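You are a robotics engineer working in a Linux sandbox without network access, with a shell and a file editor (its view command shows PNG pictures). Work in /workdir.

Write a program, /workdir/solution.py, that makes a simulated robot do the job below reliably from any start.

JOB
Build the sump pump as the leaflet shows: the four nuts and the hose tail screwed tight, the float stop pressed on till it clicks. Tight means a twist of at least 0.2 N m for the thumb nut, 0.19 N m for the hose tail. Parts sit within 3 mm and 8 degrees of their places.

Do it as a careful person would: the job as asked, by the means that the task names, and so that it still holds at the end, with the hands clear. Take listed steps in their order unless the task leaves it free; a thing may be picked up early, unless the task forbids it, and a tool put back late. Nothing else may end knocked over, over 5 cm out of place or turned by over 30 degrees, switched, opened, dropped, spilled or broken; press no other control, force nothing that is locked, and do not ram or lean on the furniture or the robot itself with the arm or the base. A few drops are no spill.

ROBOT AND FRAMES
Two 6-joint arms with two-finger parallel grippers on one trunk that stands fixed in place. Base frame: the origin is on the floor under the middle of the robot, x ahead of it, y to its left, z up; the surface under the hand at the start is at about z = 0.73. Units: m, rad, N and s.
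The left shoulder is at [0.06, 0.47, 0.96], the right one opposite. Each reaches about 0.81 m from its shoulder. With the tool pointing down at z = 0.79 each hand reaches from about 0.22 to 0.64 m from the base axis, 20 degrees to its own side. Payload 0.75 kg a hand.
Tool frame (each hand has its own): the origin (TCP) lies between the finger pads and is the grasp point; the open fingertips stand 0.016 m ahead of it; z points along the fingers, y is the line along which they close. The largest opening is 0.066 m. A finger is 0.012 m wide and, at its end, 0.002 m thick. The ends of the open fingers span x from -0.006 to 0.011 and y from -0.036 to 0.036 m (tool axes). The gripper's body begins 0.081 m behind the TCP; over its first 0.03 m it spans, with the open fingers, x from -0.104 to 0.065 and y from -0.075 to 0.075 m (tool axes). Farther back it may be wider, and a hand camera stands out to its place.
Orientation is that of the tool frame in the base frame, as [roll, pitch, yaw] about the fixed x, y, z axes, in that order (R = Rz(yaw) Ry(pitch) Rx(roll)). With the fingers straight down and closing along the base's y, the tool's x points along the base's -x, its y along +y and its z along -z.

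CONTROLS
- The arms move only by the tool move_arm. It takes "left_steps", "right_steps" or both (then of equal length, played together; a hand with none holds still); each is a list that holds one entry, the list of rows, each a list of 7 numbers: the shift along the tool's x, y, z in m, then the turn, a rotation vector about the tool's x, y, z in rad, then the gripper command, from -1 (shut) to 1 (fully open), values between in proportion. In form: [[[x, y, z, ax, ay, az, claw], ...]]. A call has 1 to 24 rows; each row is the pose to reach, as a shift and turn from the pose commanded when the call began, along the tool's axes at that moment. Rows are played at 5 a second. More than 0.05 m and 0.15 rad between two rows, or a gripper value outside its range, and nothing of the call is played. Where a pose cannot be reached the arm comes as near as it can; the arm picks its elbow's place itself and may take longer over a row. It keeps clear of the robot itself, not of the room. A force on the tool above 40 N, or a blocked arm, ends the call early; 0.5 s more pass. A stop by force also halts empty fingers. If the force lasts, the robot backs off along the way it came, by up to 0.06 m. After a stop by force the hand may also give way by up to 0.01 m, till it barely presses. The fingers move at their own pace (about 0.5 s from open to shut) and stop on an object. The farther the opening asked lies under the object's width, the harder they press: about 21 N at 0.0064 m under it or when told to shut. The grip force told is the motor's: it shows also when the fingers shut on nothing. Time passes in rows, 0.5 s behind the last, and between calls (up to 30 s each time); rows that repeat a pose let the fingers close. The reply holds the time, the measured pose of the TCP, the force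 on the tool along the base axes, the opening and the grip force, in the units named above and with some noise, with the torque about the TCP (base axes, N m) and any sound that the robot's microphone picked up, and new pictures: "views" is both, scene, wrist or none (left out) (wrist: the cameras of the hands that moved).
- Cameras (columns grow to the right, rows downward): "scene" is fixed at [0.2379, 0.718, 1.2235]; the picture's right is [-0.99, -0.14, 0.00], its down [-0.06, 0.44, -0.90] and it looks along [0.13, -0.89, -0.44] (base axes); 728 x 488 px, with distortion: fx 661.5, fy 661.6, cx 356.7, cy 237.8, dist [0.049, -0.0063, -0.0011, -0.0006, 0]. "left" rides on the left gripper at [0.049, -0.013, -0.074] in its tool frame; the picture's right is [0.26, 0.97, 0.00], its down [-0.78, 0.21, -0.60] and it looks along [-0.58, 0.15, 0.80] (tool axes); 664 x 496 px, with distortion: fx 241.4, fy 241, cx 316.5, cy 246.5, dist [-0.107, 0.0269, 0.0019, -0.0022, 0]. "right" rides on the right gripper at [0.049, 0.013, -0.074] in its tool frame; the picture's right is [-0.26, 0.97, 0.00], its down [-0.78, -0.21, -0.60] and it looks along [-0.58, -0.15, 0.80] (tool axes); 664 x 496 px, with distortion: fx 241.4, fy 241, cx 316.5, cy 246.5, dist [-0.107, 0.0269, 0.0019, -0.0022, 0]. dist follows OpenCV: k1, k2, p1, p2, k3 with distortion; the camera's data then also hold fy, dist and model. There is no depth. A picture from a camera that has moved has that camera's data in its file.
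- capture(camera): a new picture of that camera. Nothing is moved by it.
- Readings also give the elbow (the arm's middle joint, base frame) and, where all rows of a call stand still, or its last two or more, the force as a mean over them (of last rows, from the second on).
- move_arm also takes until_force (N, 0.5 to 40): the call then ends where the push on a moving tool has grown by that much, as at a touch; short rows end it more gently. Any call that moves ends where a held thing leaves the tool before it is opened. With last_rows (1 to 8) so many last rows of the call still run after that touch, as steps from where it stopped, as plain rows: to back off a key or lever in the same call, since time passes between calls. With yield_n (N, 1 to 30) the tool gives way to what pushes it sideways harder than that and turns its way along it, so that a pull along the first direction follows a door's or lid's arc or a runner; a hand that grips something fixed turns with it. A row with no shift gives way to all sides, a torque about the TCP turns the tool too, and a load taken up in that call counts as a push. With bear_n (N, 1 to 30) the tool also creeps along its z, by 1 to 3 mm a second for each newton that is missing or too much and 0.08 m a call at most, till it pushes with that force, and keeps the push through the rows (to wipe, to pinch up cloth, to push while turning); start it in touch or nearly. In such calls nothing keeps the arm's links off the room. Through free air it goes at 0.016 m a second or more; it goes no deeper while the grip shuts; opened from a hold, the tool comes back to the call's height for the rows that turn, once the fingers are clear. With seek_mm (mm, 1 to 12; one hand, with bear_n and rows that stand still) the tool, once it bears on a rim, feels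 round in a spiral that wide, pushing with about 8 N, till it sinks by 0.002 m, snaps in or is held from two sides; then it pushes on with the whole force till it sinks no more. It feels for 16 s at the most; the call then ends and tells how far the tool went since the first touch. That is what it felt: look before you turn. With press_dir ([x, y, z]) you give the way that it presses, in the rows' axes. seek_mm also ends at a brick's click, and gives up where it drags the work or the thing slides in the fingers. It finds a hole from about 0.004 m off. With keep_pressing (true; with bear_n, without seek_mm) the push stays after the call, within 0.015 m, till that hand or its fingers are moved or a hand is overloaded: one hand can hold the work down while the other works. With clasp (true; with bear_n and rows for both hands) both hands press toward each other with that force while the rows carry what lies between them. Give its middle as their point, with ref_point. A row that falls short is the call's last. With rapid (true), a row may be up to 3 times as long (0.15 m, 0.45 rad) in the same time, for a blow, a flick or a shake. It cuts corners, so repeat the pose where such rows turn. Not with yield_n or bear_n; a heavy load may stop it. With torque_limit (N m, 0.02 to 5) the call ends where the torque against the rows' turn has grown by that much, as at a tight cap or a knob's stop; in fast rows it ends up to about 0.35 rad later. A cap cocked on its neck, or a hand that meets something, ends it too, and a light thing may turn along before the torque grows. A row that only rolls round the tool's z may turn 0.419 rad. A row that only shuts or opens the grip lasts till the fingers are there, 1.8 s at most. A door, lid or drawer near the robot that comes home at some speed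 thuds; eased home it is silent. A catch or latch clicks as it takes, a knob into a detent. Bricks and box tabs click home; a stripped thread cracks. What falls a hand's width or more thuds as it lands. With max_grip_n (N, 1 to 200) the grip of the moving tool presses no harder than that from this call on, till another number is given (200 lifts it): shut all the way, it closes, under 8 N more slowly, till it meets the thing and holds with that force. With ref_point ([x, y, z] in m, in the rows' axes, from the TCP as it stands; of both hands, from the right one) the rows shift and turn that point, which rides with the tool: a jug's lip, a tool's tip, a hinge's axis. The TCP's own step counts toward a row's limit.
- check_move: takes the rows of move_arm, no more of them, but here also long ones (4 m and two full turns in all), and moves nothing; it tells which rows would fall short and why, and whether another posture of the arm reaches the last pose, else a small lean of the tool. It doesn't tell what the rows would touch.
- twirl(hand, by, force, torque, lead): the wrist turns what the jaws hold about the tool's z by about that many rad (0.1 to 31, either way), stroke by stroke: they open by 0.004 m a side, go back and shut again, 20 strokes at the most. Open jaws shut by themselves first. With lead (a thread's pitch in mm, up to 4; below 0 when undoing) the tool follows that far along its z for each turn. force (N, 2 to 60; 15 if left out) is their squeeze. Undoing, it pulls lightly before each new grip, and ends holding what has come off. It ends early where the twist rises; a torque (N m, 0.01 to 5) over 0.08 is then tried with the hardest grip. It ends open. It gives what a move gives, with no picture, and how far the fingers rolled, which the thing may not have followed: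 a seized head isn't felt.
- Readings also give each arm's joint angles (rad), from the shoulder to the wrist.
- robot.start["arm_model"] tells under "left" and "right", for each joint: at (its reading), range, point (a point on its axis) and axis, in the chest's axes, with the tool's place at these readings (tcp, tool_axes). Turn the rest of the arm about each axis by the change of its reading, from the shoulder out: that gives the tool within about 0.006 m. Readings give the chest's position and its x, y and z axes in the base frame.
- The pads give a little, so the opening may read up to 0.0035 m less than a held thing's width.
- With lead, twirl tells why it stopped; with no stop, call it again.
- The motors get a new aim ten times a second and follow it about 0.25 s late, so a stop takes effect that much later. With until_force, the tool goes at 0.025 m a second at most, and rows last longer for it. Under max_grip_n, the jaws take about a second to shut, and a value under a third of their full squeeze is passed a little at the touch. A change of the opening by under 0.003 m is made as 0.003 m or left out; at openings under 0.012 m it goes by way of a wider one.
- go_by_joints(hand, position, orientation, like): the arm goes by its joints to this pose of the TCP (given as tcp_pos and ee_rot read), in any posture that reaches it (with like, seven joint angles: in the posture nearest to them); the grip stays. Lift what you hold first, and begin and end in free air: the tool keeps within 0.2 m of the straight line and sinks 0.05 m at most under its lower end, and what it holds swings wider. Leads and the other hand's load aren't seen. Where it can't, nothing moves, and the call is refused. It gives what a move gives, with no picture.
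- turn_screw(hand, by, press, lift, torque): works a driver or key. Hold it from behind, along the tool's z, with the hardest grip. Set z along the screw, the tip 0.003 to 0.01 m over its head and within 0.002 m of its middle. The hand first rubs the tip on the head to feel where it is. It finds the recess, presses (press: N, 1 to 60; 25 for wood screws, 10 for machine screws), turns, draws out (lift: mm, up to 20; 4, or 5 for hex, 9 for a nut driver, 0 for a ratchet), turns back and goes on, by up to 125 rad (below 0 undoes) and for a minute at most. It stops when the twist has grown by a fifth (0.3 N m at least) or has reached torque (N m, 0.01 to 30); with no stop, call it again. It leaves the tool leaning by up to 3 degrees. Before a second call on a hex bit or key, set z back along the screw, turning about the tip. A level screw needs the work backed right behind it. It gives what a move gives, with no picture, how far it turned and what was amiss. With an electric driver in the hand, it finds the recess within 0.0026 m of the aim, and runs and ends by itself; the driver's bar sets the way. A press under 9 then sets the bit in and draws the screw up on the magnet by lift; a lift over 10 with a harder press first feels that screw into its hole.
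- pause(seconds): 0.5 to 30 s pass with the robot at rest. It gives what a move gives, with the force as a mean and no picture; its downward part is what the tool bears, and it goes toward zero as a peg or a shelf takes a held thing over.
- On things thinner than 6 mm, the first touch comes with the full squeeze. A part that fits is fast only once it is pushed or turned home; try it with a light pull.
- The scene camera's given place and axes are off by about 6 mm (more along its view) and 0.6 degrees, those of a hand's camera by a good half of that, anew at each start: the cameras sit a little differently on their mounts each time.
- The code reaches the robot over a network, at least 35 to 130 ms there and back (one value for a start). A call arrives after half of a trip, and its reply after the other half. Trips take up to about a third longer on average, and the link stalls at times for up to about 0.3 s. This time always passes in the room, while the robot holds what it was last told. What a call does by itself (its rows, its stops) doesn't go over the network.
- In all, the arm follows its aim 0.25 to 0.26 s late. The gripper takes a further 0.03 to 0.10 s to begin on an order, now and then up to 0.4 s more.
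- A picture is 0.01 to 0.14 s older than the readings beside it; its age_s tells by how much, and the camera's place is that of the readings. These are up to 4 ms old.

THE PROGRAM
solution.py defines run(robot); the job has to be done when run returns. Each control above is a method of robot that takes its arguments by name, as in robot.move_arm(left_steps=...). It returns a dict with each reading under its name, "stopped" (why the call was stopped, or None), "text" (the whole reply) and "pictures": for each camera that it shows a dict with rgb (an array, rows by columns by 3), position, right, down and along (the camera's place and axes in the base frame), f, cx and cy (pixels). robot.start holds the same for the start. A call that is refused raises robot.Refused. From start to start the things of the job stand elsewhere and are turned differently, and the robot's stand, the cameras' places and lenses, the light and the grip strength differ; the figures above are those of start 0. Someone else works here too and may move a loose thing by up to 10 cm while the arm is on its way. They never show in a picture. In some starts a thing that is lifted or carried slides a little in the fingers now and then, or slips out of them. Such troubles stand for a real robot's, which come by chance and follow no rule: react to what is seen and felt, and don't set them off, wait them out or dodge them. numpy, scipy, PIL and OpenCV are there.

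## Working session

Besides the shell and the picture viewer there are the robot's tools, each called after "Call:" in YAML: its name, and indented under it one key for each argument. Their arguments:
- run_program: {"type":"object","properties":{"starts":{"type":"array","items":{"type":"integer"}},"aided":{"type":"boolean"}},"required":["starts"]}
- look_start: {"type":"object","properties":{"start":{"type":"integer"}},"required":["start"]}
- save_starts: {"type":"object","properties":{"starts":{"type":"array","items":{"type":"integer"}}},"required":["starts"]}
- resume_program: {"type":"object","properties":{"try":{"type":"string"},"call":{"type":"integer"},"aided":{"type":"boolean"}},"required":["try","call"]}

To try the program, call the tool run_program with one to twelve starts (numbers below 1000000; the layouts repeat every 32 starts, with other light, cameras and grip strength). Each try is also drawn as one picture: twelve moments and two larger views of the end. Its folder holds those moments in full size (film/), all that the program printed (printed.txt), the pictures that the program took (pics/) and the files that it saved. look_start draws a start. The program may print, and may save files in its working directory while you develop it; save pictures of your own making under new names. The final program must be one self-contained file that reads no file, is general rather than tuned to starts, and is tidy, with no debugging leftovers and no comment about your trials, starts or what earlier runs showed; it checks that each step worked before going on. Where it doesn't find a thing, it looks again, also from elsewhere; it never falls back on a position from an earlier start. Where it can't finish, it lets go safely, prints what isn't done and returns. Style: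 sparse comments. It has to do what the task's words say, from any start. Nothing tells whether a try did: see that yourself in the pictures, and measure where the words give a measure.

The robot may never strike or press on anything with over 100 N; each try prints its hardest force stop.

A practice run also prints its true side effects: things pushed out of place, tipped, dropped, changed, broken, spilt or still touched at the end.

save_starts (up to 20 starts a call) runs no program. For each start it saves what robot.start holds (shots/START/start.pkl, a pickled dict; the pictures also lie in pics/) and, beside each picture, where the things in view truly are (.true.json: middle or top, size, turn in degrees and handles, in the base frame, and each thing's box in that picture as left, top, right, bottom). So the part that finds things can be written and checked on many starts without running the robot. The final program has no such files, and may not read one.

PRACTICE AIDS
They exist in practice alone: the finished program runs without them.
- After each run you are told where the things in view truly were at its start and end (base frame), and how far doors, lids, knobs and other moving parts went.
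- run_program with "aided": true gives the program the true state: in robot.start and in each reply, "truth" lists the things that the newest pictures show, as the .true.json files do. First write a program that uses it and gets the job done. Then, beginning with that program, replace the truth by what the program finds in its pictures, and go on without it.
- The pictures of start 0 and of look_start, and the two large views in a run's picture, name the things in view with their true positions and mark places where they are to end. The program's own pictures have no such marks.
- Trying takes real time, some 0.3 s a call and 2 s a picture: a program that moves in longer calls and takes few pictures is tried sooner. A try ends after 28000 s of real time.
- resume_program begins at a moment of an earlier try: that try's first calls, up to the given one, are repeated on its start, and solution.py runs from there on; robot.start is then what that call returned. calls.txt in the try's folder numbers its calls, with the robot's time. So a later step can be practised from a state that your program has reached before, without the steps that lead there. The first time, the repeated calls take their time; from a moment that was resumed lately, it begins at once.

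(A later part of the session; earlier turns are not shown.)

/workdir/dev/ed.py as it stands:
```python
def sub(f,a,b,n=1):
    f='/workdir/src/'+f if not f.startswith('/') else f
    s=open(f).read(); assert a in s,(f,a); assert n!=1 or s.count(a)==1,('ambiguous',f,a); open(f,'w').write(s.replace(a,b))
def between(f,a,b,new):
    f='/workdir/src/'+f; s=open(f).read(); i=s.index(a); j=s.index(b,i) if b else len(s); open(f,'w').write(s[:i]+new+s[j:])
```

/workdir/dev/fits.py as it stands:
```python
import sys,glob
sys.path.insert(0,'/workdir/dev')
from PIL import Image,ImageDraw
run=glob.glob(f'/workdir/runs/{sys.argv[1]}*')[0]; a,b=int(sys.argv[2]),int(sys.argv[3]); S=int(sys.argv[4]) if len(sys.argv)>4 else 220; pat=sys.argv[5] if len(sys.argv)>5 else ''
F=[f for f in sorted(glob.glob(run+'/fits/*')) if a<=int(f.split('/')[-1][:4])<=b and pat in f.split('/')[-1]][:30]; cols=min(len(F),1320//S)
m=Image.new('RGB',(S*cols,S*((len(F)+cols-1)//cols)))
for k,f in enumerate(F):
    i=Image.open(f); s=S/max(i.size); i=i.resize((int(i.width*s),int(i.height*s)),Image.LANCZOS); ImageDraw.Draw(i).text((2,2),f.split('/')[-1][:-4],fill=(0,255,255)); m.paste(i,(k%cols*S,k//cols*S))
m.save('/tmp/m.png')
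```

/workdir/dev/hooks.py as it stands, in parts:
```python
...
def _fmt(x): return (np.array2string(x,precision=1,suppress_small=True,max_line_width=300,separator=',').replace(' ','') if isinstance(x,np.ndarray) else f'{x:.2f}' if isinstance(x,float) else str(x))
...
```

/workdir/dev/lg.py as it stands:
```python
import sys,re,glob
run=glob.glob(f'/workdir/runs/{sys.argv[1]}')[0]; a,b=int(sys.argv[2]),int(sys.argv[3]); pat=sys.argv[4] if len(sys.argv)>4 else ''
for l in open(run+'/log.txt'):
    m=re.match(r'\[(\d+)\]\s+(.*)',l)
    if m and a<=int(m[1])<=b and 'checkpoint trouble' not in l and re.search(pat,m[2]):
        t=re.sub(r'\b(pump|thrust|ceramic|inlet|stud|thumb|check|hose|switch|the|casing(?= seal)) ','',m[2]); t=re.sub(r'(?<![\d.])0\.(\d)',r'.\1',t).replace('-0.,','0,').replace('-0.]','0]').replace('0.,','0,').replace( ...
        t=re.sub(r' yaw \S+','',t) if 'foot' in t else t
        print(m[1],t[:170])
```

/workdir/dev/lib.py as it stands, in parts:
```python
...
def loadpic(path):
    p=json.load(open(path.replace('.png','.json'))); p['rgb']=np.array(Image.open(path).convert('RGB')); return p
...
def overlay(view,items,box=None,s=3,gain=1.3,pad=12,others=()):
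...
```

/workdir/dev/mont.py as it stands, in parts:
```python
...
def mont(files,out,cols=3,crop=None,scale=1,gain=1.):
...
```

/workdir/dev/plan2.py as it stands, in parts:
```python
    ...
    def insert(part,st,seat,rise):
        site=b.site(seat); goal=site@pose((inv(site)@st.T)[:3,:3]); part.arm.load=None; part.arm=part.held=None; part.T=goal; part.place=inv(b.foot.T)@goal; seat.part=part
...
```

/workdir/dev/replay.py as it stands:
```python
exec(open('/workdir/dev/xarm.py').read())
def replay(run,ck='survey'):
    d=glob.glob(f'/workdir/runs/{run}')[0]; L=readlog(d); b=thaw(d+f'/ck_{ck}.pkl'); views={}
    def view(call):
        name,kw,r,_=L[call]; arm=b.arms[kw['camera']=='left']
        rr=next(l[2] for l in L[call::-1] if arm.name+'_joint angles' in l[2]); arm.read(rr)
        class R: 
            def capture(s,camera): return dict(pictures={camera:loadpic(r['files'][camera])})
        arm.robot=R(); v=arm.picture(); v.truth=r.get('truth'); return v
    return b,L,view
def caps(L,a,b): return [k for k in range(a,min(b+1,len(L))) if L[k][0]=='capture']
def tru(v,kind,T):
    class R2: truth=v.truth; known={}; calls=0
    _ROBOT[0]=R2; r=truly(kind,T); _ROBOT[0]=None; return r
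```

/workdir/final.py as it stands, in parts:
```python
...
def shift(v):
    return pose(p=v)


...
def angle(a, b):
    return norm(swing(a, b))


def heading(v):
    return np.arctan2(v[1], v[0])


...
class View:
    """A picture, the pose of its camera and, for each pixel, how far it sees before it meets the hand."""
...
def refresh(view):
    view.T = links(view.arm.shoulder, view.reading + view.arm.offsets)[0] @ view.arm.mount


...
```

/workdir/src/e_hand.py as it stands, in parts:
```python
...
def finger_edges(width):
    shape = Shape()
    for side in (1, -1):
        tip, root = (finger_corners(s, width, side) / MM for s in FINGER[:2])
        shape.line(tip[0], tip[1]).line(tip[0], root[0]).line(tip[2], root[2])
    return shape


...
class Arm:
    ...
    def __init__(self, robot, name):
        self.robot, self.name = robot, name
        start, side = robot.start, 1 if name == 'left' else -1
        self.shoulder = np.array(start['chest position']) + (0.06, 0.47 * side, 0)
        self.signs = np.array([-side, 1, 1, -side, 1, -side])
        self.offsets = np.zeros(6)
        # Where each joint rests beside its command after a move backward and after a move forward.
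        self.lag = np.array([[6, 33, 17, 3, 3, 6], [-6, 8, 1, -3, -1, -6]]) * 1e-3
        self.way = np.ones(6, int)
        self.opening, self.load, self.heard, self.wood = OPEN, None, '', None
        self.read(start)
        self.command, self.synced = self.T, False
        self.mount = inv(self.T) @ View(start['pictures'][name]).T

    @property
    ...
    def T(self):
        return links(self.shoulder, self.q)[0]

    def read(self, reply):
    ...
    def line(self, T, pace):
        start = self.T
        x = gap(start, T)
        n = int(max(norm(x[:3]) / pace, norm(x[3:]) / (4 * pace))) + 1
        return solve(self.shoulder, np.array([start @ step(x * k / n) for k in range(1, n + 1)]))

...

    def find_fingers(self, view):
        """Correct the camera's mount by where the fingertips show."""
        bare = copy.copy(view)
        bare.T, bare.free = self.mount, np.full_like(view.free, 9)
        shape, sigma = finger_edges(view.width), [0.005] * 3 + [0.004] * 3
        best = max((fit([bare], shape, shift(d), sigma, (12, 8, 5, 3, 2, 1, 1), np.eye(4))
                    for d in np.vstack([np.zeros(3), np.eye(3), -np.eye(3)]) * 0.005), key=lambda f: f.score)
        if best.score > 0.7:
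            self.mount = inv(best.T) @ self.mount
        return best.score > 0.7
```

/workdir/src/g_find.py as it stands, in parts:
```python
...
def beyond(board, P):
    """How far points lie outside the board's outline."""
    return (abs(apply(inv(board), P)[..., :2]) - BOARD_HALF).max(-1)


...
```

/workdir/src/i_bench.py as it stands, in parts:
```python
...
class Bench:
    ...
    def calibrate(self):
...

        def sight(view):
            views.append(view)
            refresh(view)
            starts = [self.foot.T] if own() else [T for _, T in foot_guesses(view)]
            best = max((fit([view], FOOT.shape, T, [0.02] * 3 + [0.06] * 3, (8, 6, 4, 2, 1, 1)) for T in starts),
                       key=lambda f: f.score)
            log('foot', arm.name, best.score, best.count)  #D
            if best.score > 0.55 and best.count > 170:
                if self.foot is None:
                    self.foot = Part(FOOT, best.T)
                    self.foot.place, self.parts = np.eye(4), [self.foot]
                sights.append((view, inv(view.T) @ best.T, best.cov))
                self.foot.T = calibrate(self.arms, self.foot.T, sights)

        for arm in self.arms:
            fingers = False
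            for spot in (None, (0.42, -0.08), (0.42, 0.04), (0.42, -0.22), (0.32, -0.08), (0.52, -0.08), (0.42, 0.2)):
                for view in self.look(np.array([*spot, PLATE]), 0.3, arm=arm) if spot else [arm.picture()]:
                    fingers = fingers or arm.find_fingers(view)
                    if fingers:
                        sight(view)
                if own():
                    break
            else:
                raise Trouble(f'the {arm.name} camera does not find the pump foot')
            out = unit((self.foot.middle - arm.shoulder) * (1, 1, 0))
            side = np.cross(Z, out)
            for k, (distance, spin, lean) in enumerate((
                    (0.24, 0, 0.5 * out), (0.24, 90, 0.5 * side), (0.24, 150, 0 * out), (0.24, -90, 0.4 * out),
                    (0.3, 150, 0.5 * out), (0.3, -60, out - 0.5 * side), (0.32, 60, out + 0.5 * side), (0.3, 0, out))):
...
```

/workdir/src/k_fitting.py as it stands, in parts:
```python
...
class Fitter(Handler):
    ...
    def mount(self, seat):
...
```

View /tmp/m.png

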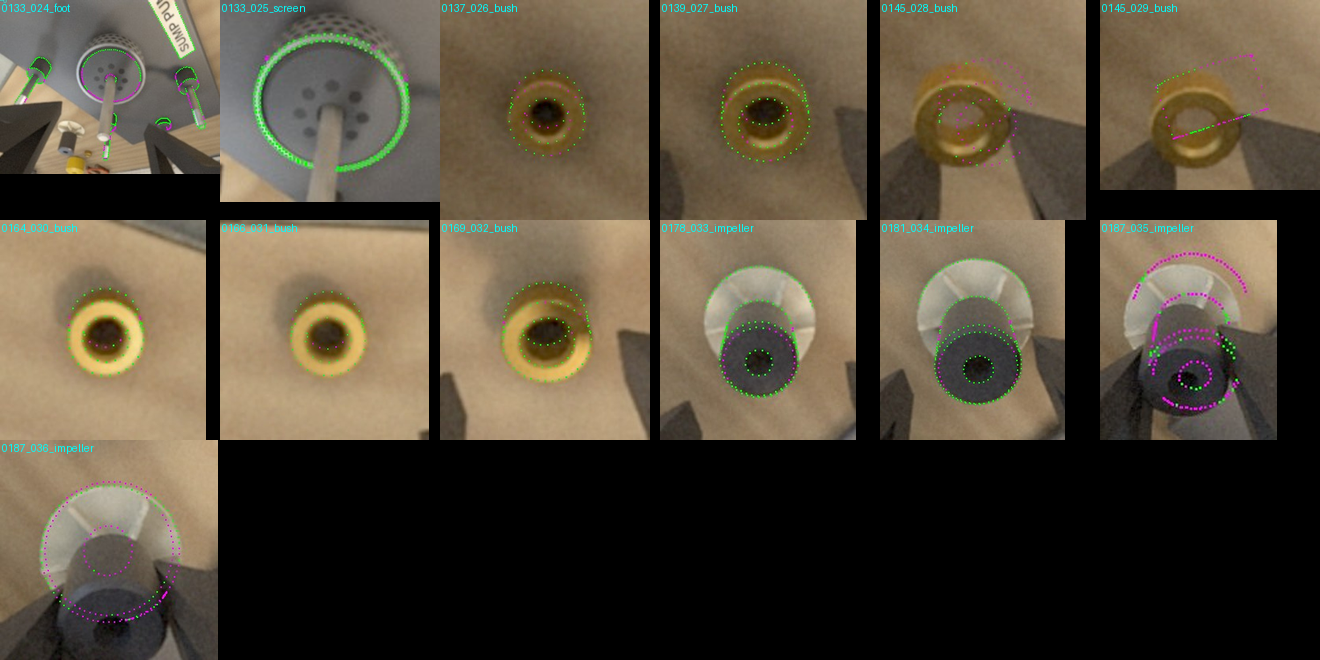

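```bash
cd /workdir && export OMP_NUM_THREADS=1 && cat src/h_foot.py | sed -n 1,77p; cat > /tmp/t.py <<'EOF'
exec(open('/workdir/dev/replay.py').read())
ims=[]
for s in (59,34,36,37,40,43,44,45,47,55,56,61):
    b,L,view=replay(f'041_start{s}')
    for arm in b.arms:
        C=[k for k in caps(L,0,60) if L[k][1]['camera']==arm.name]; out=[]
        for k in C[:1]+C[2:12:3]:
            v=view(k); bare=copy.copy(v); bare.T,bare.free=arm.mount,np.full_like(v.free,9); sh=finger_edges(v.width)
            f0=fit([bare],sh,np.eye(4),[1e-6]*6,(1,))
            best=max((fit([bare],sh,shift(d),[0.005]*3+[0.004]*3,(12,8,5,3,2,1,1),np.eye(4)) for d in np.vstack([np.zeros(3),np.eye(3),-np.eye(3)])*0.005),key=lambda f:f.score)
            out.append(f'{f0.score:.2f}>{best.score:.2f}{_fmt(best.T[:3,3]*1e3)}')
            if s==59 and arm.name=='right' and len(ims)<4: ims.append(overlay(bare,[(sh,np.eye(4))],s=1,pad=60))
        print(s,arm.name[0],_fmt(arm.mount[:3,3]*1e3),*out)
mont(ims,'/tmp/m.png',2)
EOF
python3 /tmp/t.py
```

```text
# ---------------------------------------------------------------- the foot, and what it shows of the arms

class Plan:
    """A picture redrawn as seen from straight above, true to scale at one height."""

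    def __init__(self, view, z, pitch, slant=50 * DEG):
        eye = view.T[:3, 3]
        half = (eye[2] - z) * np.tan(slant)
        self.z, self.pitch, self.corner = z, pitch, eye[:2] - half
        u = np.arange(0, 2 * half, pitch)
        P = np.stack([*np.meshgrid(u + self.corner[0], u + self.corner[1]), np.full((len(u), len(u)), z)], -1)
        Q = apply(inv(view.T), P)
        uv = view.lens(Q).astype(np.float32)
        self.seen = view.shows(uv) & (Q[..., 2] > 0.02) & (np.linalg.norm(P[..., :2] - eye[:2], axis=-1) < half)
        self.rgb = view.colours(uv)

    def point(self, row, column):
        return np.array([*(self.corner + np.array([column, row]) * self.pitch), self.z])


def foot_guesses(view):
    """Poses at which a dark plate with the foot's two white labels might lie."""
    plan = Plan(view, PLATE, 0.003, 58 * DEG)
    tone = np.log(plan.rgb + 20)
    dark = -tone.mean(-1) - 0.7 * (tone[..., 0] - tone[..., 2])
    dark = ((dark - dark[plan.seen].mean()) * plan.seen).astype(np.float32)
    u, v = np.meshgrid(*[np.arange(-50, 51) * 3.0] * 2)
    guesses = []
    for yaw in np.arange(0, 360, 6) * DEG:
        x, y = u * np.cos(yaw) + v * np.sin(yaw), v * np.cos(yaw) - u * np.sin(yaw)

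        def inside(at, half):
            return np.maximum(abs(x - at[0]) - half[0], abs(y - at[1]) - half[1])
        edge = inside((-5, 0), (120, 68))
        label = np.minimum(inside((0, -56), (30, 6)), inside((90, -34), (18, 6)))
        parts = (edge < 0) & (edge > -15) & (label > 0), (edge > 0) & (edge < 15), (label > 2) & (label < 7), label < 0
        kernel = sum(w * m / m.sum() for w, m in zip((1, -1, 0.6, -0.6), parts))
        match = cv2.filter2D(dark, -1, kernel.astype(np.float32), borderType=cv2.BORDER_CONSTANT)
        guesses.append((match.max(), pose(rot(Z * yaw), plan.point(*np.unravel_index(match.argmax(), match.shape)))))
    return sorted(guesses, key=lambda g: -g[0])[:3]


def calibrate(arms, foot, sights):
    """Joint offsets of both arms and the foot's pose that agree best with sights (view, foot in camera, cov)."""
    roots = [np.linalg.cholesky(np.linalg.inv(4 * cov + np.diag([0.0003] * 3 + [0.002] * 3) ** 2)).T
             for _, _, cov in sights]
    sigma = np.array([0.1, 0.1, 0.001, 0.004, 0.004, 1] + [0.01, 0.01, 0.015, 0.04, 0.04, 0.04] * 2)
    foot = level(foot, PLATE)

    def errors(x):
        offsets = dict(zip(arms, x[6:].reshape(2, 6)))
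        F = foot @ step(x[:6])
        return np.concatenate([x / sigma] + [
            root @ gap(F, links(v.arm.shoulder, v.reading + offsets[v.arm])[0] @ v.arm.mount @ seen)
            for (v, seen, _), root in zip(sights, roots)])

    x = np.concatenate([np.zeros(6)] + [arm.offsets for arm in arms])
    x = least_squares(errors, x, x_scale=sigma, loss='soft_l1', f_scale=2, max_nfev=12).x
    for arm, offsets in zip(arms, x[6:].reshape(2, 6)):
        arm.offsets = offsets
    log('calib', len(sights), x[:6] * 1e3, x[6:] / DEG, 'rms', float(errors(x)[18:].std()))  #D
    return foot @ step(x[:6])


def refresh(view):
    view.T = links(view.arm.shoulder, view.reading + view.arm.offsets)[0] @ view.arm.mount


def wood_colour(views, foot):
    """How these pictures show the wood round the foot."""
    a = np.linspace(0, 2 * np.pi, 200)
    way = np.c_[np.cos(a), np.sin(a), 0 * a]
    way /= abs(way).max(1, keepdims=True)
    P = apply(foot, np.vstack([way * (120 + e, 68 + e, 0) - (5, 0, 12) for e in (15, 25, 35)]) * MM)
    return np.median(np.vstack([chroma(v.colours(v.project(P[v.sees(P, [(FOOT.shape, foot)])]))) for v in views]), 0)
59 r [47.1,6.,-73.1] 0.81>0.84[0.,0.1,0.] 0.74>0.82[-2.7,-3.,8.5] 0.81>0.92[-2.7,-3.1,8.5] 0.77>0.93[-2.7,-3.,8.5] 0.80>0.82[0.,0.1,-0.1]
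59 l [46.9,-12.,-78.6] 0.86>0.86[0.,-0.,0.] 0.91>0.92[0.,0.,-0.1] 0.91>0.93[0.1,0.1,-0.2] 0.91>0.93[0.,0.,-0.3] 0.68>0.79[0.9,-0.2,-2.5]
34 r [48.7,12.7,-77.2] 0.88>0.88[0.,0.,0.] 0.90>0.92[0.1,-0.,-0.1] 0.91>0.92[0.,-0.,-0.1] 0.91>0.92[0.1,-0.,-0.1] 0.94>0.96[0.1,-0.,-0.2]
34 l [48.7,-16.5,-70.6] 0.88>0.88[-0.,-0.,0.] 0.93>0.94[0.,0.,-0.] 0.94>0.95[0.,0.,-0.] 0.91>0.92[0.,0.,0.]
36 r [49.6,10.4,-68.9] 0.91>0.91[-0.,-0.,-0.] 0.95>0.95[0.,-0.,-0.1] 0.93>0.94[-0.,0.,-0.1] 0.95>0.96[0.,-0.,-0.1]
36 l [47.8,-13.4,-75.2] 0.93>0.94[0.,-0.,0.] 0.92>0.92[0.,-0.,0.] 0.95>0.95[0.,0.,-0.] 0.94>0.95[0.,-0.,0.] 0.92>0.93[-0.,-0.,0.]
37 r [45.7,14.8,-76.3] 0.93>0.94[0.,0.,0.] 0.89>0.90[0.,-0.,0.1] 0.90>0.91[0.,0.,-0.] 0.95>0.96[0.,0.,-0.1] 0.96>0.96[0.,0.,-0.]
37 l [49.4,-14.1,-80.7] 0.93>0.93[-0.,0.,0.] 0.86>0.88[-0.,0.1,-0.] 0.92>0.93[0.,0.1,-0.] 0.93>0.95[0.,0.1,-0.1]
40 r [43.8,15.2,-72.3] 0.92>0.92[0.,0.,0.] 0.91>0.91[0.,0.,0.] 0.93>0.93[0.,0.,0.] 0.94>0.95[0.,0.,-0.]
40 l [48.5,-12.8,-71.] 0.91>0.92[-0.,-0.,0.] 0.93>0.94[0.,-0.,-0.] 0.91>0.92[0.,-0.,0.] 0.93>0.94[-0.,-0.,0.] 0.94>0.95[0.,-0.,-0.]
43 r [47.8,14.,-75.3] 0.93>0.93[0.,0.,0.] 0.94>0.95[0.,-0.,-0.] 0.91>0.92[0.,0.,-0.] 0.94>0.94[0.,-0.,-0.1] 0.95>0.96[0.1,-0.,-0.1]
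43 l [48.4,-13.2,-77.1] 0.89>0.89[0.,-0.,0.] 0.95>0.95[0.,-0.,-0.1] 0.94>0.94[0.,0.,-0.1] 0.93>0.93[0.,-0.,-0.1] 0.86>0.91[0.5,-0.1,-1.5]
44 r [48.,11.9,-71.2] 0.91>0.91[-0.,-0.,0.] 0.94>0.95[0.,-0.,0.] 0.94>0.94[0.,-0.,-0.] 0.95>0.95[0.1,0.,-0.1] 0.94>0.95[0.,0.,-0.1]
44 l [47.,-14.8,-69.5] 0.90>0.90[-0.,-0.,0.] 0.90>0.92[0.,-0.,-0.1] 0.92>0.94[0.1,0.,-0.1] 0.93>0.94[0.,0.,-0.1] 0.89>0.91[0.,0.1,-0.1]
45 r [52.5,14.6,-78.5] 0.91>0.92[-0.,0.,0.] 0.92>0.93[0.,0.,-0.] 0.88>0.88[0.,0.,-0.] 0.95>0.95[0.,-0.,-0.1] 0.93>0.94[0.1,-0.,-0.2]
45 l [48.3,-13.1,-75.2] 0.91>0.91[0.,0.,-0.] 0.90>0.93[-0.1,0.1,0.1] 0.91>0.94[0.1,0.1,-0.1] 0.89>0.90[0.,0.,0.1]
47 r [48.9,11.,-77.5] 0.92>0.93[-0.,0.,0.] 0.91>0.92[0.,-0.,-0.] 0.92>0.93[0.,0.,-0.] 0.93>0.93[0.,-0.,-0.] 0.94>0.94[0.,0.,-0.1]
47 l [52.4,-15.9,-80.6] 0.91>0.91[-0.,0.,0.] 0.91>0.92[-0.,-0.,-0.1] 0.94>0.94[-0.,0.,-0.1] 0.93>0.94[-0.,-0.,-0.2]
55 r [48.9,12.5,-75.4] 0.96>0.96[0.,-0.,0.] 0.88>0.88[0.,-0.,0.1] 0.92>0.92[0.,-0.,0.1] 0.88>0.88[0.,-0.,0.] 0.95>0.95[0.,-0.,-0.]
55 l [52.9,-10.5,-76.9] 0.89>0.89[-0.,-0.,0.] 0.89>0.89[0.,0.,-0.1] 0.91>0.92[0.,0.1,-0.1] 0.95>0.96[0.,0.,-0.1]
56 r [45.1,10.4,-69.8] 0.91>0.92[0.,0.,-0.] 0.91>0.92[0.,0.,-0.] 0.93>0.94[0.,0.,-0.1] 0.94>0.95[0.,0.,-0.1]
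56 l [51.9,-18.,-80.5] 0.89>0.89[-0.,-0.,0.] 0.92>0.92[0.,0.,0.] 0.94>0.94[0.,0.,-0.] 0.95>0.95[-0.,0.,-0.] 0.88>0.88[0.,0.,0.]
61 r [45.9,14.5,-76.1] 0.91>0.92[-0.,0.,0.] 0.90>0.91[0.,-0.,-0.] 0.87>0.88[0.,-0.,0.] 0.91>0.92[0.,-0.,-0.1] 0.94>0.95[0.,-0.,-0.2]
61 l [46.1,-11.9,-74.4] 0.88>0.74[2.3,-3.2,-7.6] 0.93>0.94[0.,0.,-0.1] 0.90>0.91[0.,0.,-0.1] 0.87>0.88[0.,0.,-0.1]
```

View /tmp/m.png

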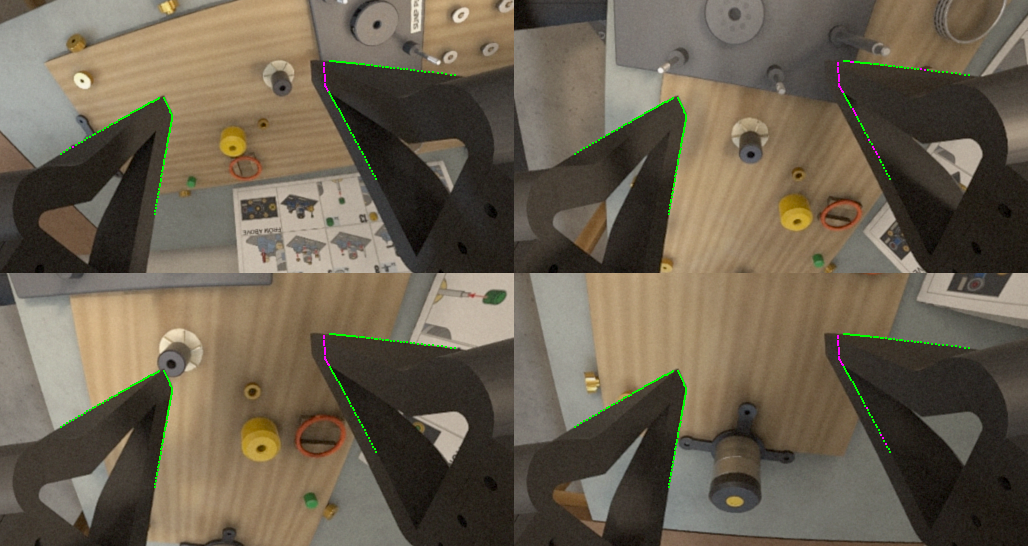

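```bash
cd /workdir && export OMP_NUM_THREADS=1 && python3 - <<'EOF'
import sys; sys.path.insert(0,'/workdir/dev')
from ed import *
sub('e_hand.py',"shape.line(tip[0], tip[1]).line","shape.line(tip[0], tip[1], 4).line")
between('e_hand.py',"    def find_fingers(self, view):",None,'''    def find_fingers(self, view):
        """Correct the camera's mount by where the fingertips show, if they show better than before."""
        bare = copy.copy(view)
        bare.T, bare.free = self.named_mount, np.full_like(view.free, 9)
        shape, sigma = finger_edges(view.width), [0.005] * 3 + [0.004] * 3
        best = max((fit([bare], shape, shift(d), sigma, (8, 5, 3, 2, 1, 1), np.eye(4))
                    for d in itertools.product((-0.005, 0, 0.005), repeat=3)), key=lambda f: f.score)
        log('fingers', self.name, best.score, best.T[:3, 3] / MM)  #D
        if best.score > self.fingers:
            self.mount, self.fingers = inv(best.T) @ self.named_mount, best.score
''')
sub('e_hand.py',"""        self.mount = inv(self.T) @ View(start['pictures'][name]).T
""","""        self.mount = self.named_mount = inv(self.T) @ View(start['pictures'][name]).T
        self.fingers = 0.7
""")
sub('i_bench.py',"""            views.append(view)
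            refresh(view)
""","""            views.append(view)
            if arm.fingers < 0.92:
                arm.find_fingers(view)
            refresh(view)
""")
sub('i_bench.py',"""            fingers = False
""","")
sub('i_bench.py',"""                    fingers = fingers or arm.find_fingers(view)
                    if fingers:
                        sight(view)
""","""                    sight(view)
""")
EOF
cat > /tmp/t.py <<'EOF'
exec(open('/workdir/dev/replay.py').read())
VERBOSE[0]=False
for s in (59,34,36,37,40,43,44,45,47,55,56,61):
    b,L,view=replay(f'041_start{s}')
    for arm in b.arms:
        C=[k for k in caps(L,0,60) if L[k][1]['camera']==arm.name]; out=[]; m0=arm.mount
        p=loadpic(L[0][2]['files'][arm.name]); arm.read(L[0][2]); off=arm.offsets; arm.offsets=0*off; arm.named_mount=inv(arm.T)@View(p).T; arm.offsets=off
        for k in C[:4]:
            v=view(k); arm.fingers=0; t=time.time(); arm.find_fingers(v); out.append(f'{arm.fingers:.2f}{_fmt((arm.mount-m0)[:3,3]*1e3)}')
        print(s,arm.name[0],_fmt((arm.mount-arm.named_mount)[:3,3]*1e3),*out,round(time.time()-t,1))
EOF
python3 /tmp/t.py
```

```text
59 r [0.9,-2.5,-7.5] 0.95[2.5,3.7,-8.5] 0.92[2.5,3.7,-8.6] 0.82[2.5,3.7,-8.5] 0.93[2.5,3.8,-8.5] 0.8
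59 l [-1.6,0.5,-3.8] 0.87[0.,0.,-0.] 0.92[-0.,-0.1,0.2] 0.90[0.,-0.1,0.] 0.94[-0.,-0.1,0.3] 0.8
34 r [0.6,-0.6,-3.] 0.85[-0.,-0.,0.1] 0.92[-0.1,0.,0.2] 0.91[-0.1,0.1,0.1] 0.95[-0.,0.,0.3] 0.8
34 l [-0.,-3.8,3.7] 0.90[-0.,0.,0.1] 0.87[-0.,-0.1,0.1] 0.94[-0.1,-0.1,0.1] 0.96[-0.,0.,0.1] 0.8
36 r [0.4,-2.,5.4] 0.92[-0.,-0.,0.1] 0.94[-0.,0.,0.1] 0.96[-0.,0.1,0.1] 0.95[-0.,-0.,0.1] 0.8
36 l [-1.1,-0.4,-0.5] 0.94[-0.,0.,0.] 0.91[-0.,-0.1,0.] 0.93[-0.,-0.,0.] 0.95[0.,-0.,0.1] 0.9
37 r [-2.6,1.3,-2.] 0.94[-0.,-0.,-0.] 0.93[0.,0.,0.1] 0.88[0.,-0.,-0.1] 0.95[0.,-0.,0.] 0.8
37 l [0.9,-1.,-6.4] 0.94[0.,0.,-0.] 0.96[0.,-0.1,0.1] 0.90[0.1,-0.1,0.1] 0.92[0.,0.,0.] 0.8
40 r [-5.,2.8,2.3] 0.91[-0.,-0.,0.] 0.95[-0.,-0.,0.1] 0.92[-0.,0.,0.] 0.79[-0.,0.,0.1] 0.9
40 l [-0.2,-0.3,3.5] 0.93[-0.,0.,0.] 0.95[-0.,-0.,0.1] 0.94[-0.,-0.,0.1] 0.89[-0.1,-0.1,0.2] 0.8
43 r [-0.5,1.6,-0.9] 0.94[-0.,-0.,0.1] 0.94[-0.1,0.,0.1] 0.95[-0.1,0.,0.1] 0.92[-0.1,0.1,0.1] 0.9
43 l [-0.3,-0.,-2.9] 0.90[-0.,0.,0.] 0.95[-0.,-0.1,0.1] 0.96[-0.,0.,0.1] 0.93[-0.1,-0.1,0.1] 0.9
44 r [-1.,-1.1,2.9] 0.92[-0.,-0.,0.] 0.93[0.,-0.,0.] 0.95[-0.,0.,0.] 0.95[-0.,0.1,-0.] 0.8
44 l [-1.5,-1.8,4.6] 0.91[-0.,0.,0.] 0.92[-0.,-0.1,0.1] 0.93[-0.,0.1,0.1] 0.94[-0.1,-0.1,0.1] 0.9
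45 r [3.7,1.8,-4.6] 0.90[0.,0.,-0.] 0.84[-0.,0.2,0.1] 0.93[-0.1,0.,-0.1] 0.84[-0.,0.1,-0.1] 0.8
45 l [-0.2,-0.1,-0.9] 0.92[0.,0.,-0.] 0.93[-0.,-0.1,-0.] 0.94[0.,-0.2,-0.2] 0.95[-0.,-0.,0.1] 0.9
47 r [0.2,-2.5,-3.3] 0.94[-0.,-0.,0.] 0.93[0.,0.,-0.] 0.89[-0.,0.,0.] 0.95[-0.,-0.,0.1] 0.9
47 l [4.2,-3.2,-6.6] 0.92[-0.,0.,0.] 0.95[-0.,0.1,0.1] 0.93[-0.1,0.,0.1] 0.95[-0.,0.1,0.1] 0.8
55 r [0.7,0.1,-1.2] 0.97[-0.,-0.,0.1] 0.92[-0.,-0.,0.] 0.89[0.,0.1,-0.] 0.96[-0.,0.,0.1] 0.8
55 l [4.3,2.2,-2.6] 0.90[-0.,0.,0.] 0.90[-0.1,-0.1,0.1] 0.91[-0.,-0.,0.1] 0.92[0.,-0.,-0.] 0.8
56 r [-3.8,-2.7,4.4] 0.93[-0.,0.,0.1] 0.92[-0.,-0.1,0.1] 0.92[-0.,0.,0.1] 0.95[-0.,0.,0.1] 0.7
56 l [3.2,-4.9,-6.2] 0.91[-0.,0.,0.1] 0.90[-0.,-0.,0.1] 0.92[-0.,-0.1,0.1] 0.96[-0.,-0.,0.1] 0.8
61 r [-2.5,2.1,-2.] 0.92[0.,-0.,-0.1] 0.91[-0.,0.1,0.] 0.88[-0.1,0.1,0.1] 0.94[-0.,0.,0.1] 0.8
61 l [-2.5,0.9,0.] 0.89[-0.,-0.,0.] 0.94[0.,-0.1,0.2] 0.94[0.,-0.,0.1] 0.92[0.,-0.,0.1] 0.8
```

```bash
cd /workdir && python3 dev/lg.py 041_start44 200 228;  python3 dev/fits.py 041_start44 200 228 330 foot
```

```text
200 see foot .64 646 col .95 [.2,.1,0.] [0,0,0] e -3.0,1.0,-.1 tilt .2/0
200 see bush .70 46 col .87 [.7,.7,.1] [.1,-.5,0.] e -3.7,1.8,-.2 tilt 1.1/0
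200 CHECK bush True [.7,.7,.1] [.1,-.5,0.]
200 checkpoint 02bush call 200 t 315.40 real 456 cpu 39
200 PLAN casing 2.5 direct take left .3 at [648.1,339.9,739.2] grasp 36 lean 35 w 36 put left .6 at [490.8,2.1,771.1] grasp 36 lean 36 w 36
203 see casing .78 413 col .91 [1.,.1,-.8] [.3,-.5,.1] e -5.6,1.1,-3.7 tilt .2/0 yaw -151/-151.0
206 see casing .65 746 col .91 [.1,1.1,.2] [-.1,-.1,-.2] e -5.2,.2,-3.5 tilt .3/0 yaw -151/-151.0
209 at [1.3,-1.2,2.]
210 grip 35.40 36.00 32.60
212 see casing .51 786 col .92 [-.4,-.2,.7] [-.3,.2,-.4] e -4.8,.6,-3.3 tilt 1.0/1 yaw -152/-152.0
212 PLAN casing .9 direct take - put left .9 at [490.8,2.1,771.1] grasp 36 lean 36 w 35
214 see casing .54 786 col .95 [0,0,0] [0,-.2,0] e -3.7,1.1,-.3 tilt .8/1 yaw -91/-92.0
214 see foot .19 17 col .64 [14.1,-5.1,0] [0,.1,-1.9] e -8.3,-13.0,.0 tilt .1/0
217 see foot .55 111 col .93 [2.7,-.8,4.4] [0,-.1,-.5] e -3.5,.0,4.4 tilt .1/0
217 TROUBLE was not seen well
217 PLAN casing 1.2 direct take - put left 1.2 at [490.5,1.,775.6] grasp 36 lean 36 w 35
220 see casing .55 787 col .95 [0,.1,-.2] [.1,-.1,-.1] e -4.1,1.0,-.7 tilt .6/0 yaw -91/-91.0
220 see foot .22 17 col .66 [12.7,-.2,1.] [.1,.1,-1.2] e -3.6,-12.8,1.0 tilt .1/0
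222 see foot .64 125 col .93 [-.5,.5,.4] [.5,-.2,2.7] e -3.9,1.8,.4 tilt .5/0
222 TROUBLE was not seen well
222 PLAN casing 1.4 direct take - put left 1.4 at [490.3,2.7,771.6] grasp 36 lean 36 w 35
224 see casing .55 787 col .95 [0,.1,-.2] [.1,-.1,0] e -4.1,1.2,-.6 tilt .1/0 yaw -91/-91.0
224 see foot .09 13 col .68 [11.5,-3.7,.3] [0,0,-1.5] e -7.3,-9.9,.3 tilt .0/0
227 see foot .46 124 col .92 [.4,-.9,0] [0,-.1,-1.1] e -3.3,2.1,-.0 tilt .1/0
227 TROUBLE was not seen well
227 PLAN casing 1.5 direct take - put left 1.5 at [490.5,3.1,771.2] grasp 36 lean 36 w 35
```

View /tmp/m.png

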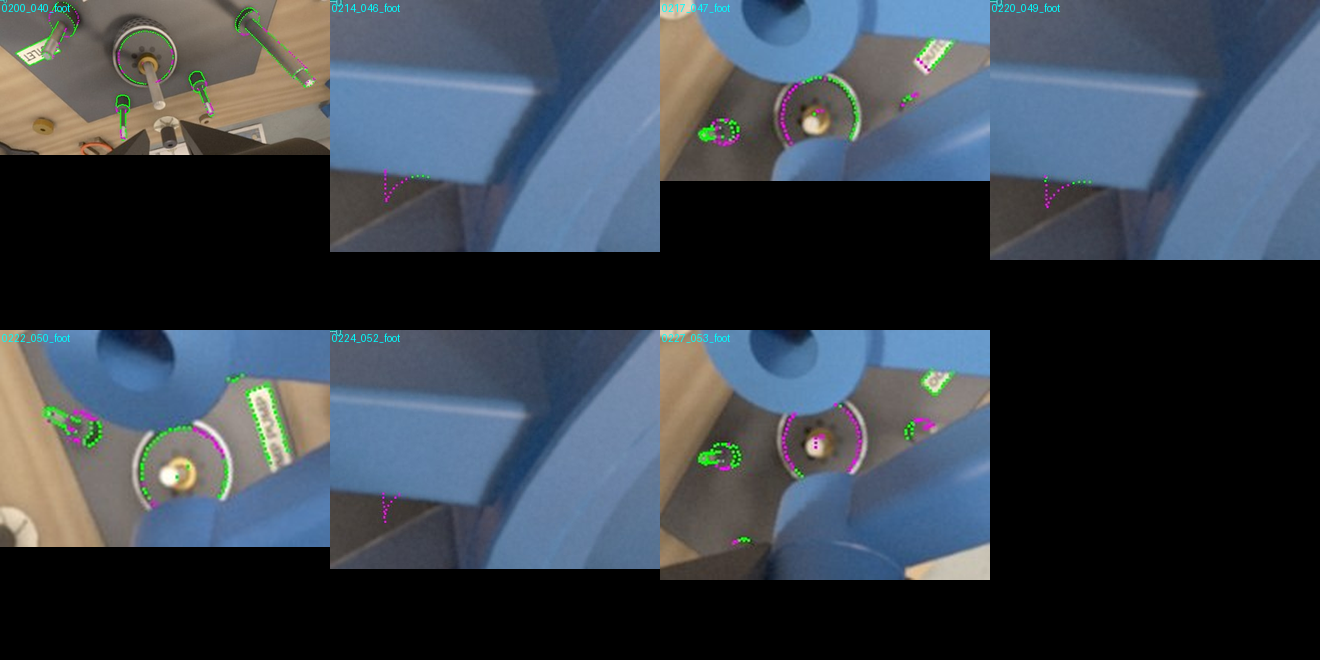

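```bash
cd /workdir && python3 dev/lg.py 041_start43 203 262; python3 dev/lg.py 041_start43 326 361 'PLAN|start|lower|wiggle|left|CHECK|see casing'; python3 dev/lg.py 041_start43 1088 1099
```

```text
203 see foot .73 345 col .97 [.5,-.4,.2] [0,-.1,-.1] e -.3,.3,.4 tilt .7/0
203 see bush .80 35 col .73 [.1,.1,-.7] [.1,0,0] e -1.0,.1,-.7 tilt .7/0
203 CHECK bush True [.1,.1,-.7] [.1,0,0]
203 checkpoint 02bush call 203 t 339.40 real 472 cpu 28
203 PLAN casing .3 direct take left .1 at [589.,340.7,744.1] grasp 0 lean 1 w 8 put left .3 at [358.1,-22.,771.6] grasp 0 lean 1 w 8
206 see casing .79 603 col .96 [0,-.1,1.] [-.3,-.3,-.1] e 1.1,-2.4,3.0 tilt .4/0 yaw -91/-92.0
209 see casing .84 800 col .95 [-.2,-.1,0.] [-.2,.1,0.] e 1.1,-2.2,3.0 tilt .2/0 yaw -91/-92.0
211 at [.2,-.4,-.1]
212 grip 7.20 8.00 33.00
214 see casing .81 893 col .95 [.1,1.3,1.5] [.1,.1,-.3] e .6,-2.3,3.0 tilt .7/1 yaw -92/-93.0
214 PLAN casing .3 direct take - put left .3 at [358.1,-22.,771.6] grasp 0 lean 1 w 7
218 see casing .79 893 col .97 [.1,.1,0] [0,.1,.3] e -1.5,-.4,-.1 tilt 1.4/2 yaw 71/71.0
218 see foot .48 124 col .92 [-1.8,-.2,.1] [0,-.9,.1] e -1.4,-2.1,.0 tilt .9/0
221 see casing .80 894 col .98 [0,0,0] [0,0,0.] e -1.8,-1.1,.2 tilt .7/1 yaw 71/71.0
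221 see foot .60 107 col .88 [-.6,-1.3,.1] [.1,-1.,-.6] e -.5,-3.7,.1 tilt 1.9/0
224 see casing .80 893 col .98 [0,0,0] [0,0,0.] e -1.8,-.3,.3 tilt 1.6/1 yaw 71/70.0
224 see foot .61 176 col .89 [1.,-.9,1.4] [.2,-.9,-.7] e .5,-3.7,1.4 tilt 2.8/0
227 start [-1.4,1.,45.7] [.2,.2,0]
228 lower 42.69 [-1.1,1.,44.2] [1.5,-5.9,-.3]
229 lower 39.69 [-.8,.3,43.5] [-1.1,1.1,4.9]
230 lower 36.69 [-.8,.3,43.4] [-.3,-.2,10.6]
231 wiggle 1.50 [.7,-.7,43.5] [1.4,-3.7,2.0]
232 lower 40.52 [.8,-1.2,43.7] [-2.6,6.1,1.3]
233 lower 37.52 [-.6,-1.9,42.9] [.7,-.7,7.0]
234 wiggle 3.00 [1.7,-1.9,44.7] [2.3,-3.2,-.6]
235 lower 41.69 [.1,-.9,43.7] [-3.2,5.3,.1]
236 lower 38.69 [-.2,-1.2,43.3] [.6,.9,5.8]
237 see casing .80 894 col .97 [-.1,-.1,0.] [-.6,.7,.1] e -.8,-.9,-.2 tilt 2.2/1 yaw 70/69.0
237 left 38.82 [-.4,-1.3,43.3] [-.9,.7,.1]
237 TROUBLE casing does not go in
238 PLAN casing .9 direct take - put left .9 at [359.5,-24.9,772.8] grasp 1 lean 4 w 7
240 see casing .79 893 col .98 [0,.1,0] [.1,-.1,0.] e -1.3,-1.2,.5 tilt 2.6/2 yaw 70/69.0
240 see foot .58 113 col .89 [-.4,-1.6,-1.9] [-.1,-.1,-.6] e 2.1,-2.8,-1.9 tilt .1/0
243 see casing .79 895 col .98 [0,0,0] [.1,0,0] e -1.8,-1.3,.4 tilt .4/1 yaw 69/68.0
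243 see foot .58 131 col .90 [0,.5,-.4] [0,-.6,0] e 1.5,-3.0,-2.4 tilt .7/0
246 see casing .80 895 col .97 [0,0,0] [.1,0,0] e -2.3,-.2,-.6 tilt .8/1 yaw 69/69.0
246 see foot .63 181 col .88 [.3,.3,.7] [.2,0,-.1] e 1.3,-2.7,-1.7 tilt .8/0
249 start [.2,-.1,48.8] [0,-.1,0]
250 lower 45.78 [1.3,.8,45.3] [-1.0,1.4,4.2]
251 lower 42.78 [.8,.8,43.6] [-2.0,3.0,5.6]
252 lower 39.78 [.8,.9,42.5] [-2.3,1.4,7.4]
253 lower 36.78 [.5,1.1,41.8] [-3.3,5.2,7.2]
254 wiggle 1.50 [-.4,1.4,40.3] [.6,-1.9,-.4]
255 lower 37.35 [-.4,1.4,40.4] [.5,.1,-2.8]
256 lower 35.50 [-.6,1.,40.4] [-1.3,.2,10.3]
257 wiggle 3.00 [-1.,1.7,39.9] [.6,-3.5,-.3]
258 lower 36.86 [-.9,1.4,39.8] [.8,-4.6,-1.0]
259 lower 35.50 [-.8,1.3,39.8] [-1.4,.0,4.3]
260 lower 34.80 [-.9,1.4,38.9] [-2.8,3.1,4.7]
261 lower 29.80 [-1.,1.3,38.4] [-3.9,4.0,8.5]
262 see casing .40 895 col .96 [1.4,.8,4.1] [-1.5,-4.,.9] e -1.4,-.1,-2.2 tilt 4.8/7 yaw 70/69.0
262 see casing .76 888 col .97 [1.6,-.6,6.5] [-5.,-5.3,.8] e -1.5,-.5,.7 tilt 7.7/7 yaw 70/69.0
262 left 40.46 [.6,.7,45.] [-5.1,-5.,.8]
262 TROUBLE casing does not go in
326 left 10.41 [2.1,-.7,45.9] [-.9,-1.3,.2]
327 PLAN casing .8 direct take - put left .8 at [357.3,-25.9,767.2] grasp 8 lean 9 w 7
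338 start [.2,-.7,47.6] [-.1,.1,0.]
339 lower 44.63 [1.5,-1.,45.6] [-1.8,3.8,2.1]
340 lower 41.63 [1.2,-.7,44.6] [2.3,.3,9.1]
341 lower 38.63 [1.2,-.9,44.5] [.5,2.6,11.9]
342 wiggle 1.50 [-.5,-1.5,45.2] [1.6,-2.7,-.7]
343 lower 42.24 [-.1,-1.1,45.4] [.5,-1.4,2.4]
344 lower 39.24 [.1,-1.,45.2] [-1.9,2.5,7.9]
345 wiggle 3.00 [2.8,-.3,39.2] [2.7,-3.1,-1.8]
346 lower 36.25 [2.7,-.4,37.8] [.7,-1.2,-1.4]
347 lower 35.50 [2.8,-.4,37.3] [2.4,-1.2,.1]
348 lower 32.30 [3.,.6,30.] [-1.0,4.7,.4]
349 lower 27.30 [3.,1.,23.6] [-1.2,4.1,-.7]
350 lower 22.30 [2.6,-.3,22.] [3.0,-1.9,-1.0]
351 lower 17.30 [3.5,.8,12.9] [-1.4,3.8,.2]
352 lower 12.30 [3.,.5,9.3] [-.9,3.5,.5]
353 lower 7.30 [2.7,0,5.5] [-1.8,2.7,.7]
354 lower 2.30 [2.7,-.2,2.5] [-2.2,7.2,3.7]
355 lower -2.70 [2.5,-.5,2.4] [-2.1,6.5,11.2]
356 left -32.39 [2.6,-.7,3.1] [-.6,-.2,.4]
361 CHECK casing True [-.5,-.7,.3] [-.1,.1,.1]
1088 see foot .54 629 col .65 [.1,0,.4] [0,.1,0.] e -.0,-.7,.2 tilt .6/0
1088 see valve .63 47 col .92 [.3,-.3,2.5] [-.1,-.5,0.] e -.9,-.1,2.5 tilt .8/0
1088 CHECK valve True [.3,-.3,2.5] [-.1,-.5,0.]
1088 checkpoint 15valve call 1088 t 1711.60 real 2695 cpu 93
1094 found tail .48 [281.2,-147.2,757.7] 98.23 True 
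1094 PLAN tail 4.3 direct take right 1.5 at [257.5,-147.5,761.1] grasp 60 lean 48 w 23 put right .8 at [386.2,62.2,811.1] grasp 60 lean 61 w 23
1097 see tail .66 113 col .86 [-3.5,-7.1,-11.8] [3.9,6.7,0.] 
1099 see tail .44 141 col .99 [-.2,-3.,2.4] [3.3,4.3,0] 
1099 TROUBLE tail is not where it was
1099 ABORT trouble1099
```

```bash
cd /workdir && python3 dev/fits.py 041_start43 215 246 440 foot
```

```text
(no output)
```

View /tmp/m.png

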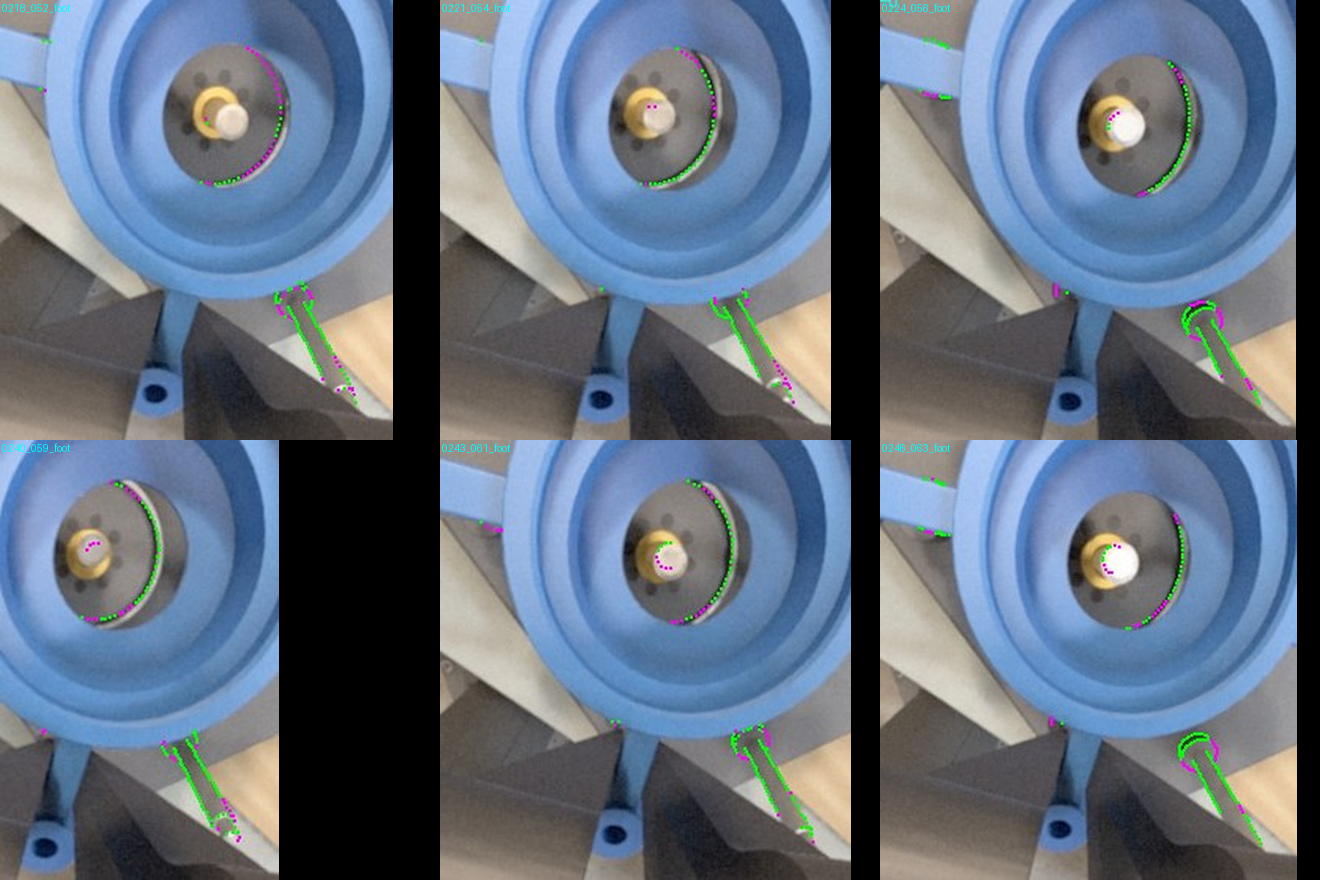

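```bash
cd /workdir && python3 dev/lg.py 041_start43 0 62 'found|label'; python3 dev/lg.py 041_start47 0 355 'found (motor|pump motor)|label|inspect failed'; python3 dev/lg.py 041_start47 0 62 'found'| grep -i motor; export OMP_NUM_THREADS=1; cat > /tmp/t.py <<'EOF'
exec(open('/workdir/dev/replay.py').read())
ims=[]
b,L,view=replay('041_start43','15valve'); p=next(p for p in b.parts if p.kind is TAIL)
for k in caps(L,1089,1094): ims.append(overlay(view(k),[(TAIL.shape,p.T)],s=330,pad=60))
b,L,view=replay('041_start47','05seal'); p=next(p for p in b.parts if p.kind is MOTOR); print(p.T[:3,3],heading(p.T[:3,0])/DEG,angle(p.T[:3,2],Z)/DEG,p.unsure,p.lost,beyond(b.board,p.middle))
for k in caps(L,325,333): ims.append(overlay(view(k),[(MOTOR.shape,p.T)],s=330,pad=20))
mont(ims,'/tmp/m.png',4)
EOF
python3 /tmp/t.py
```

```text
54 found casing .74 [588.8,340.6,765.9] .75 False e 1.2,-2.5,1.8 tilt .8/0 yaw -91/-92.0
54 label [0,45.6,-17.8,-6.6]
54 found motor .69 [625.3,-323.1,780.] .29 False e .3,-1.1,-1.0 tilt .3/0 yaw 178/177.0
54 found float .74 [510.6,-138.5,759.6] .23 False e -1.4,-1.5,-.4 tilt .2/0
54 found seal .74 [584.9,-187.6,752.8] .19 False e -2.1,-1.6,-1.2 tilt .2/0
54 found valve .68 [363.,312.4,759.1] .09 False e .0,-1.6,.1 tilt .1/0
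54 found float stop .63 [500.8,-51.5,749.9] .15 False 
54 found nut .79 [563.9,-44.3,747.9] .31 False e 107.9,401.7,6.9 tilt .3/50
54 found nut .72 [455.8,-447.3,741.5] 52.84 True e -.2,-1.3,.5 tilt 52.8/50
54 found nut .71 [397.5,-199.9,748.] .11 False e 94.5,184.1,5.0 tilt .1/90
54 found nut .69 [301.7,-386.9,742.6] 88.18 True e -1.3,-2.9,-.4 tilt 88.2/90
54 found impeller .41 [332.3,149.7,764.8] .96 True e -271.7,256.7,.8 tilt 1.0/0
54 found screen .63 [517.4,168.9,751.3] .27 False e .4,-1.1,1.3 tilt .3/0
54 found washer .79 [391.9,188.5,750.9] .01 False e -.1,.5,-.1 tilt .0/0
54 found washer .78 [447.4,134.,751.] .02 False e .4,-2.0,-.0 tilt .0/0
54 found washer .77 [446.8,186.3,750.9] .01 False e -.2,-1.7,-.1 tilt .0/0
54 found washer .75 [392.2,136.1,750.8] .04 False e .2,.1,-.2 tilt .0/0
54 found tail .32 [283.1,-172.5,748.8] 104.72 True 
54 found bush .59 [354.8,-230.4,745.5] .05 True e -.2,-1.4,-.5 tilt .0/0
54 found shaft .66 [590.5,21.1,778.4] .26 False e -1.5,-2.9,-.6 tilt .3/0
55 label [0,-31.5,-67.,-4.]
55 found motor .45 [664.4,-394.8,772.1] 3.63 True e 4.4,-8.8,-6.9 tilt 3.6/9 yaw 71/76.0
333 inspect failed motor None
343 label [0,-1.8,-6.8,-5.]
343 found motor .66 [659.,-388.,780.1] 8.91 True e -1.0,-2.0,1.1 tilt 8.9/9 yaw 76/76.0
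352 inspect failed motor None
55 found motor .45 [664.4,-394.8,772.1] 3.63 True e 4.4,-8.8,-6.9 tilt 3.6/9 yaw 71/76.0
[ 0.66 -0.4   0.73] 71.13924332013455 3.6306856689302007 True False 0.023499655360273514
```

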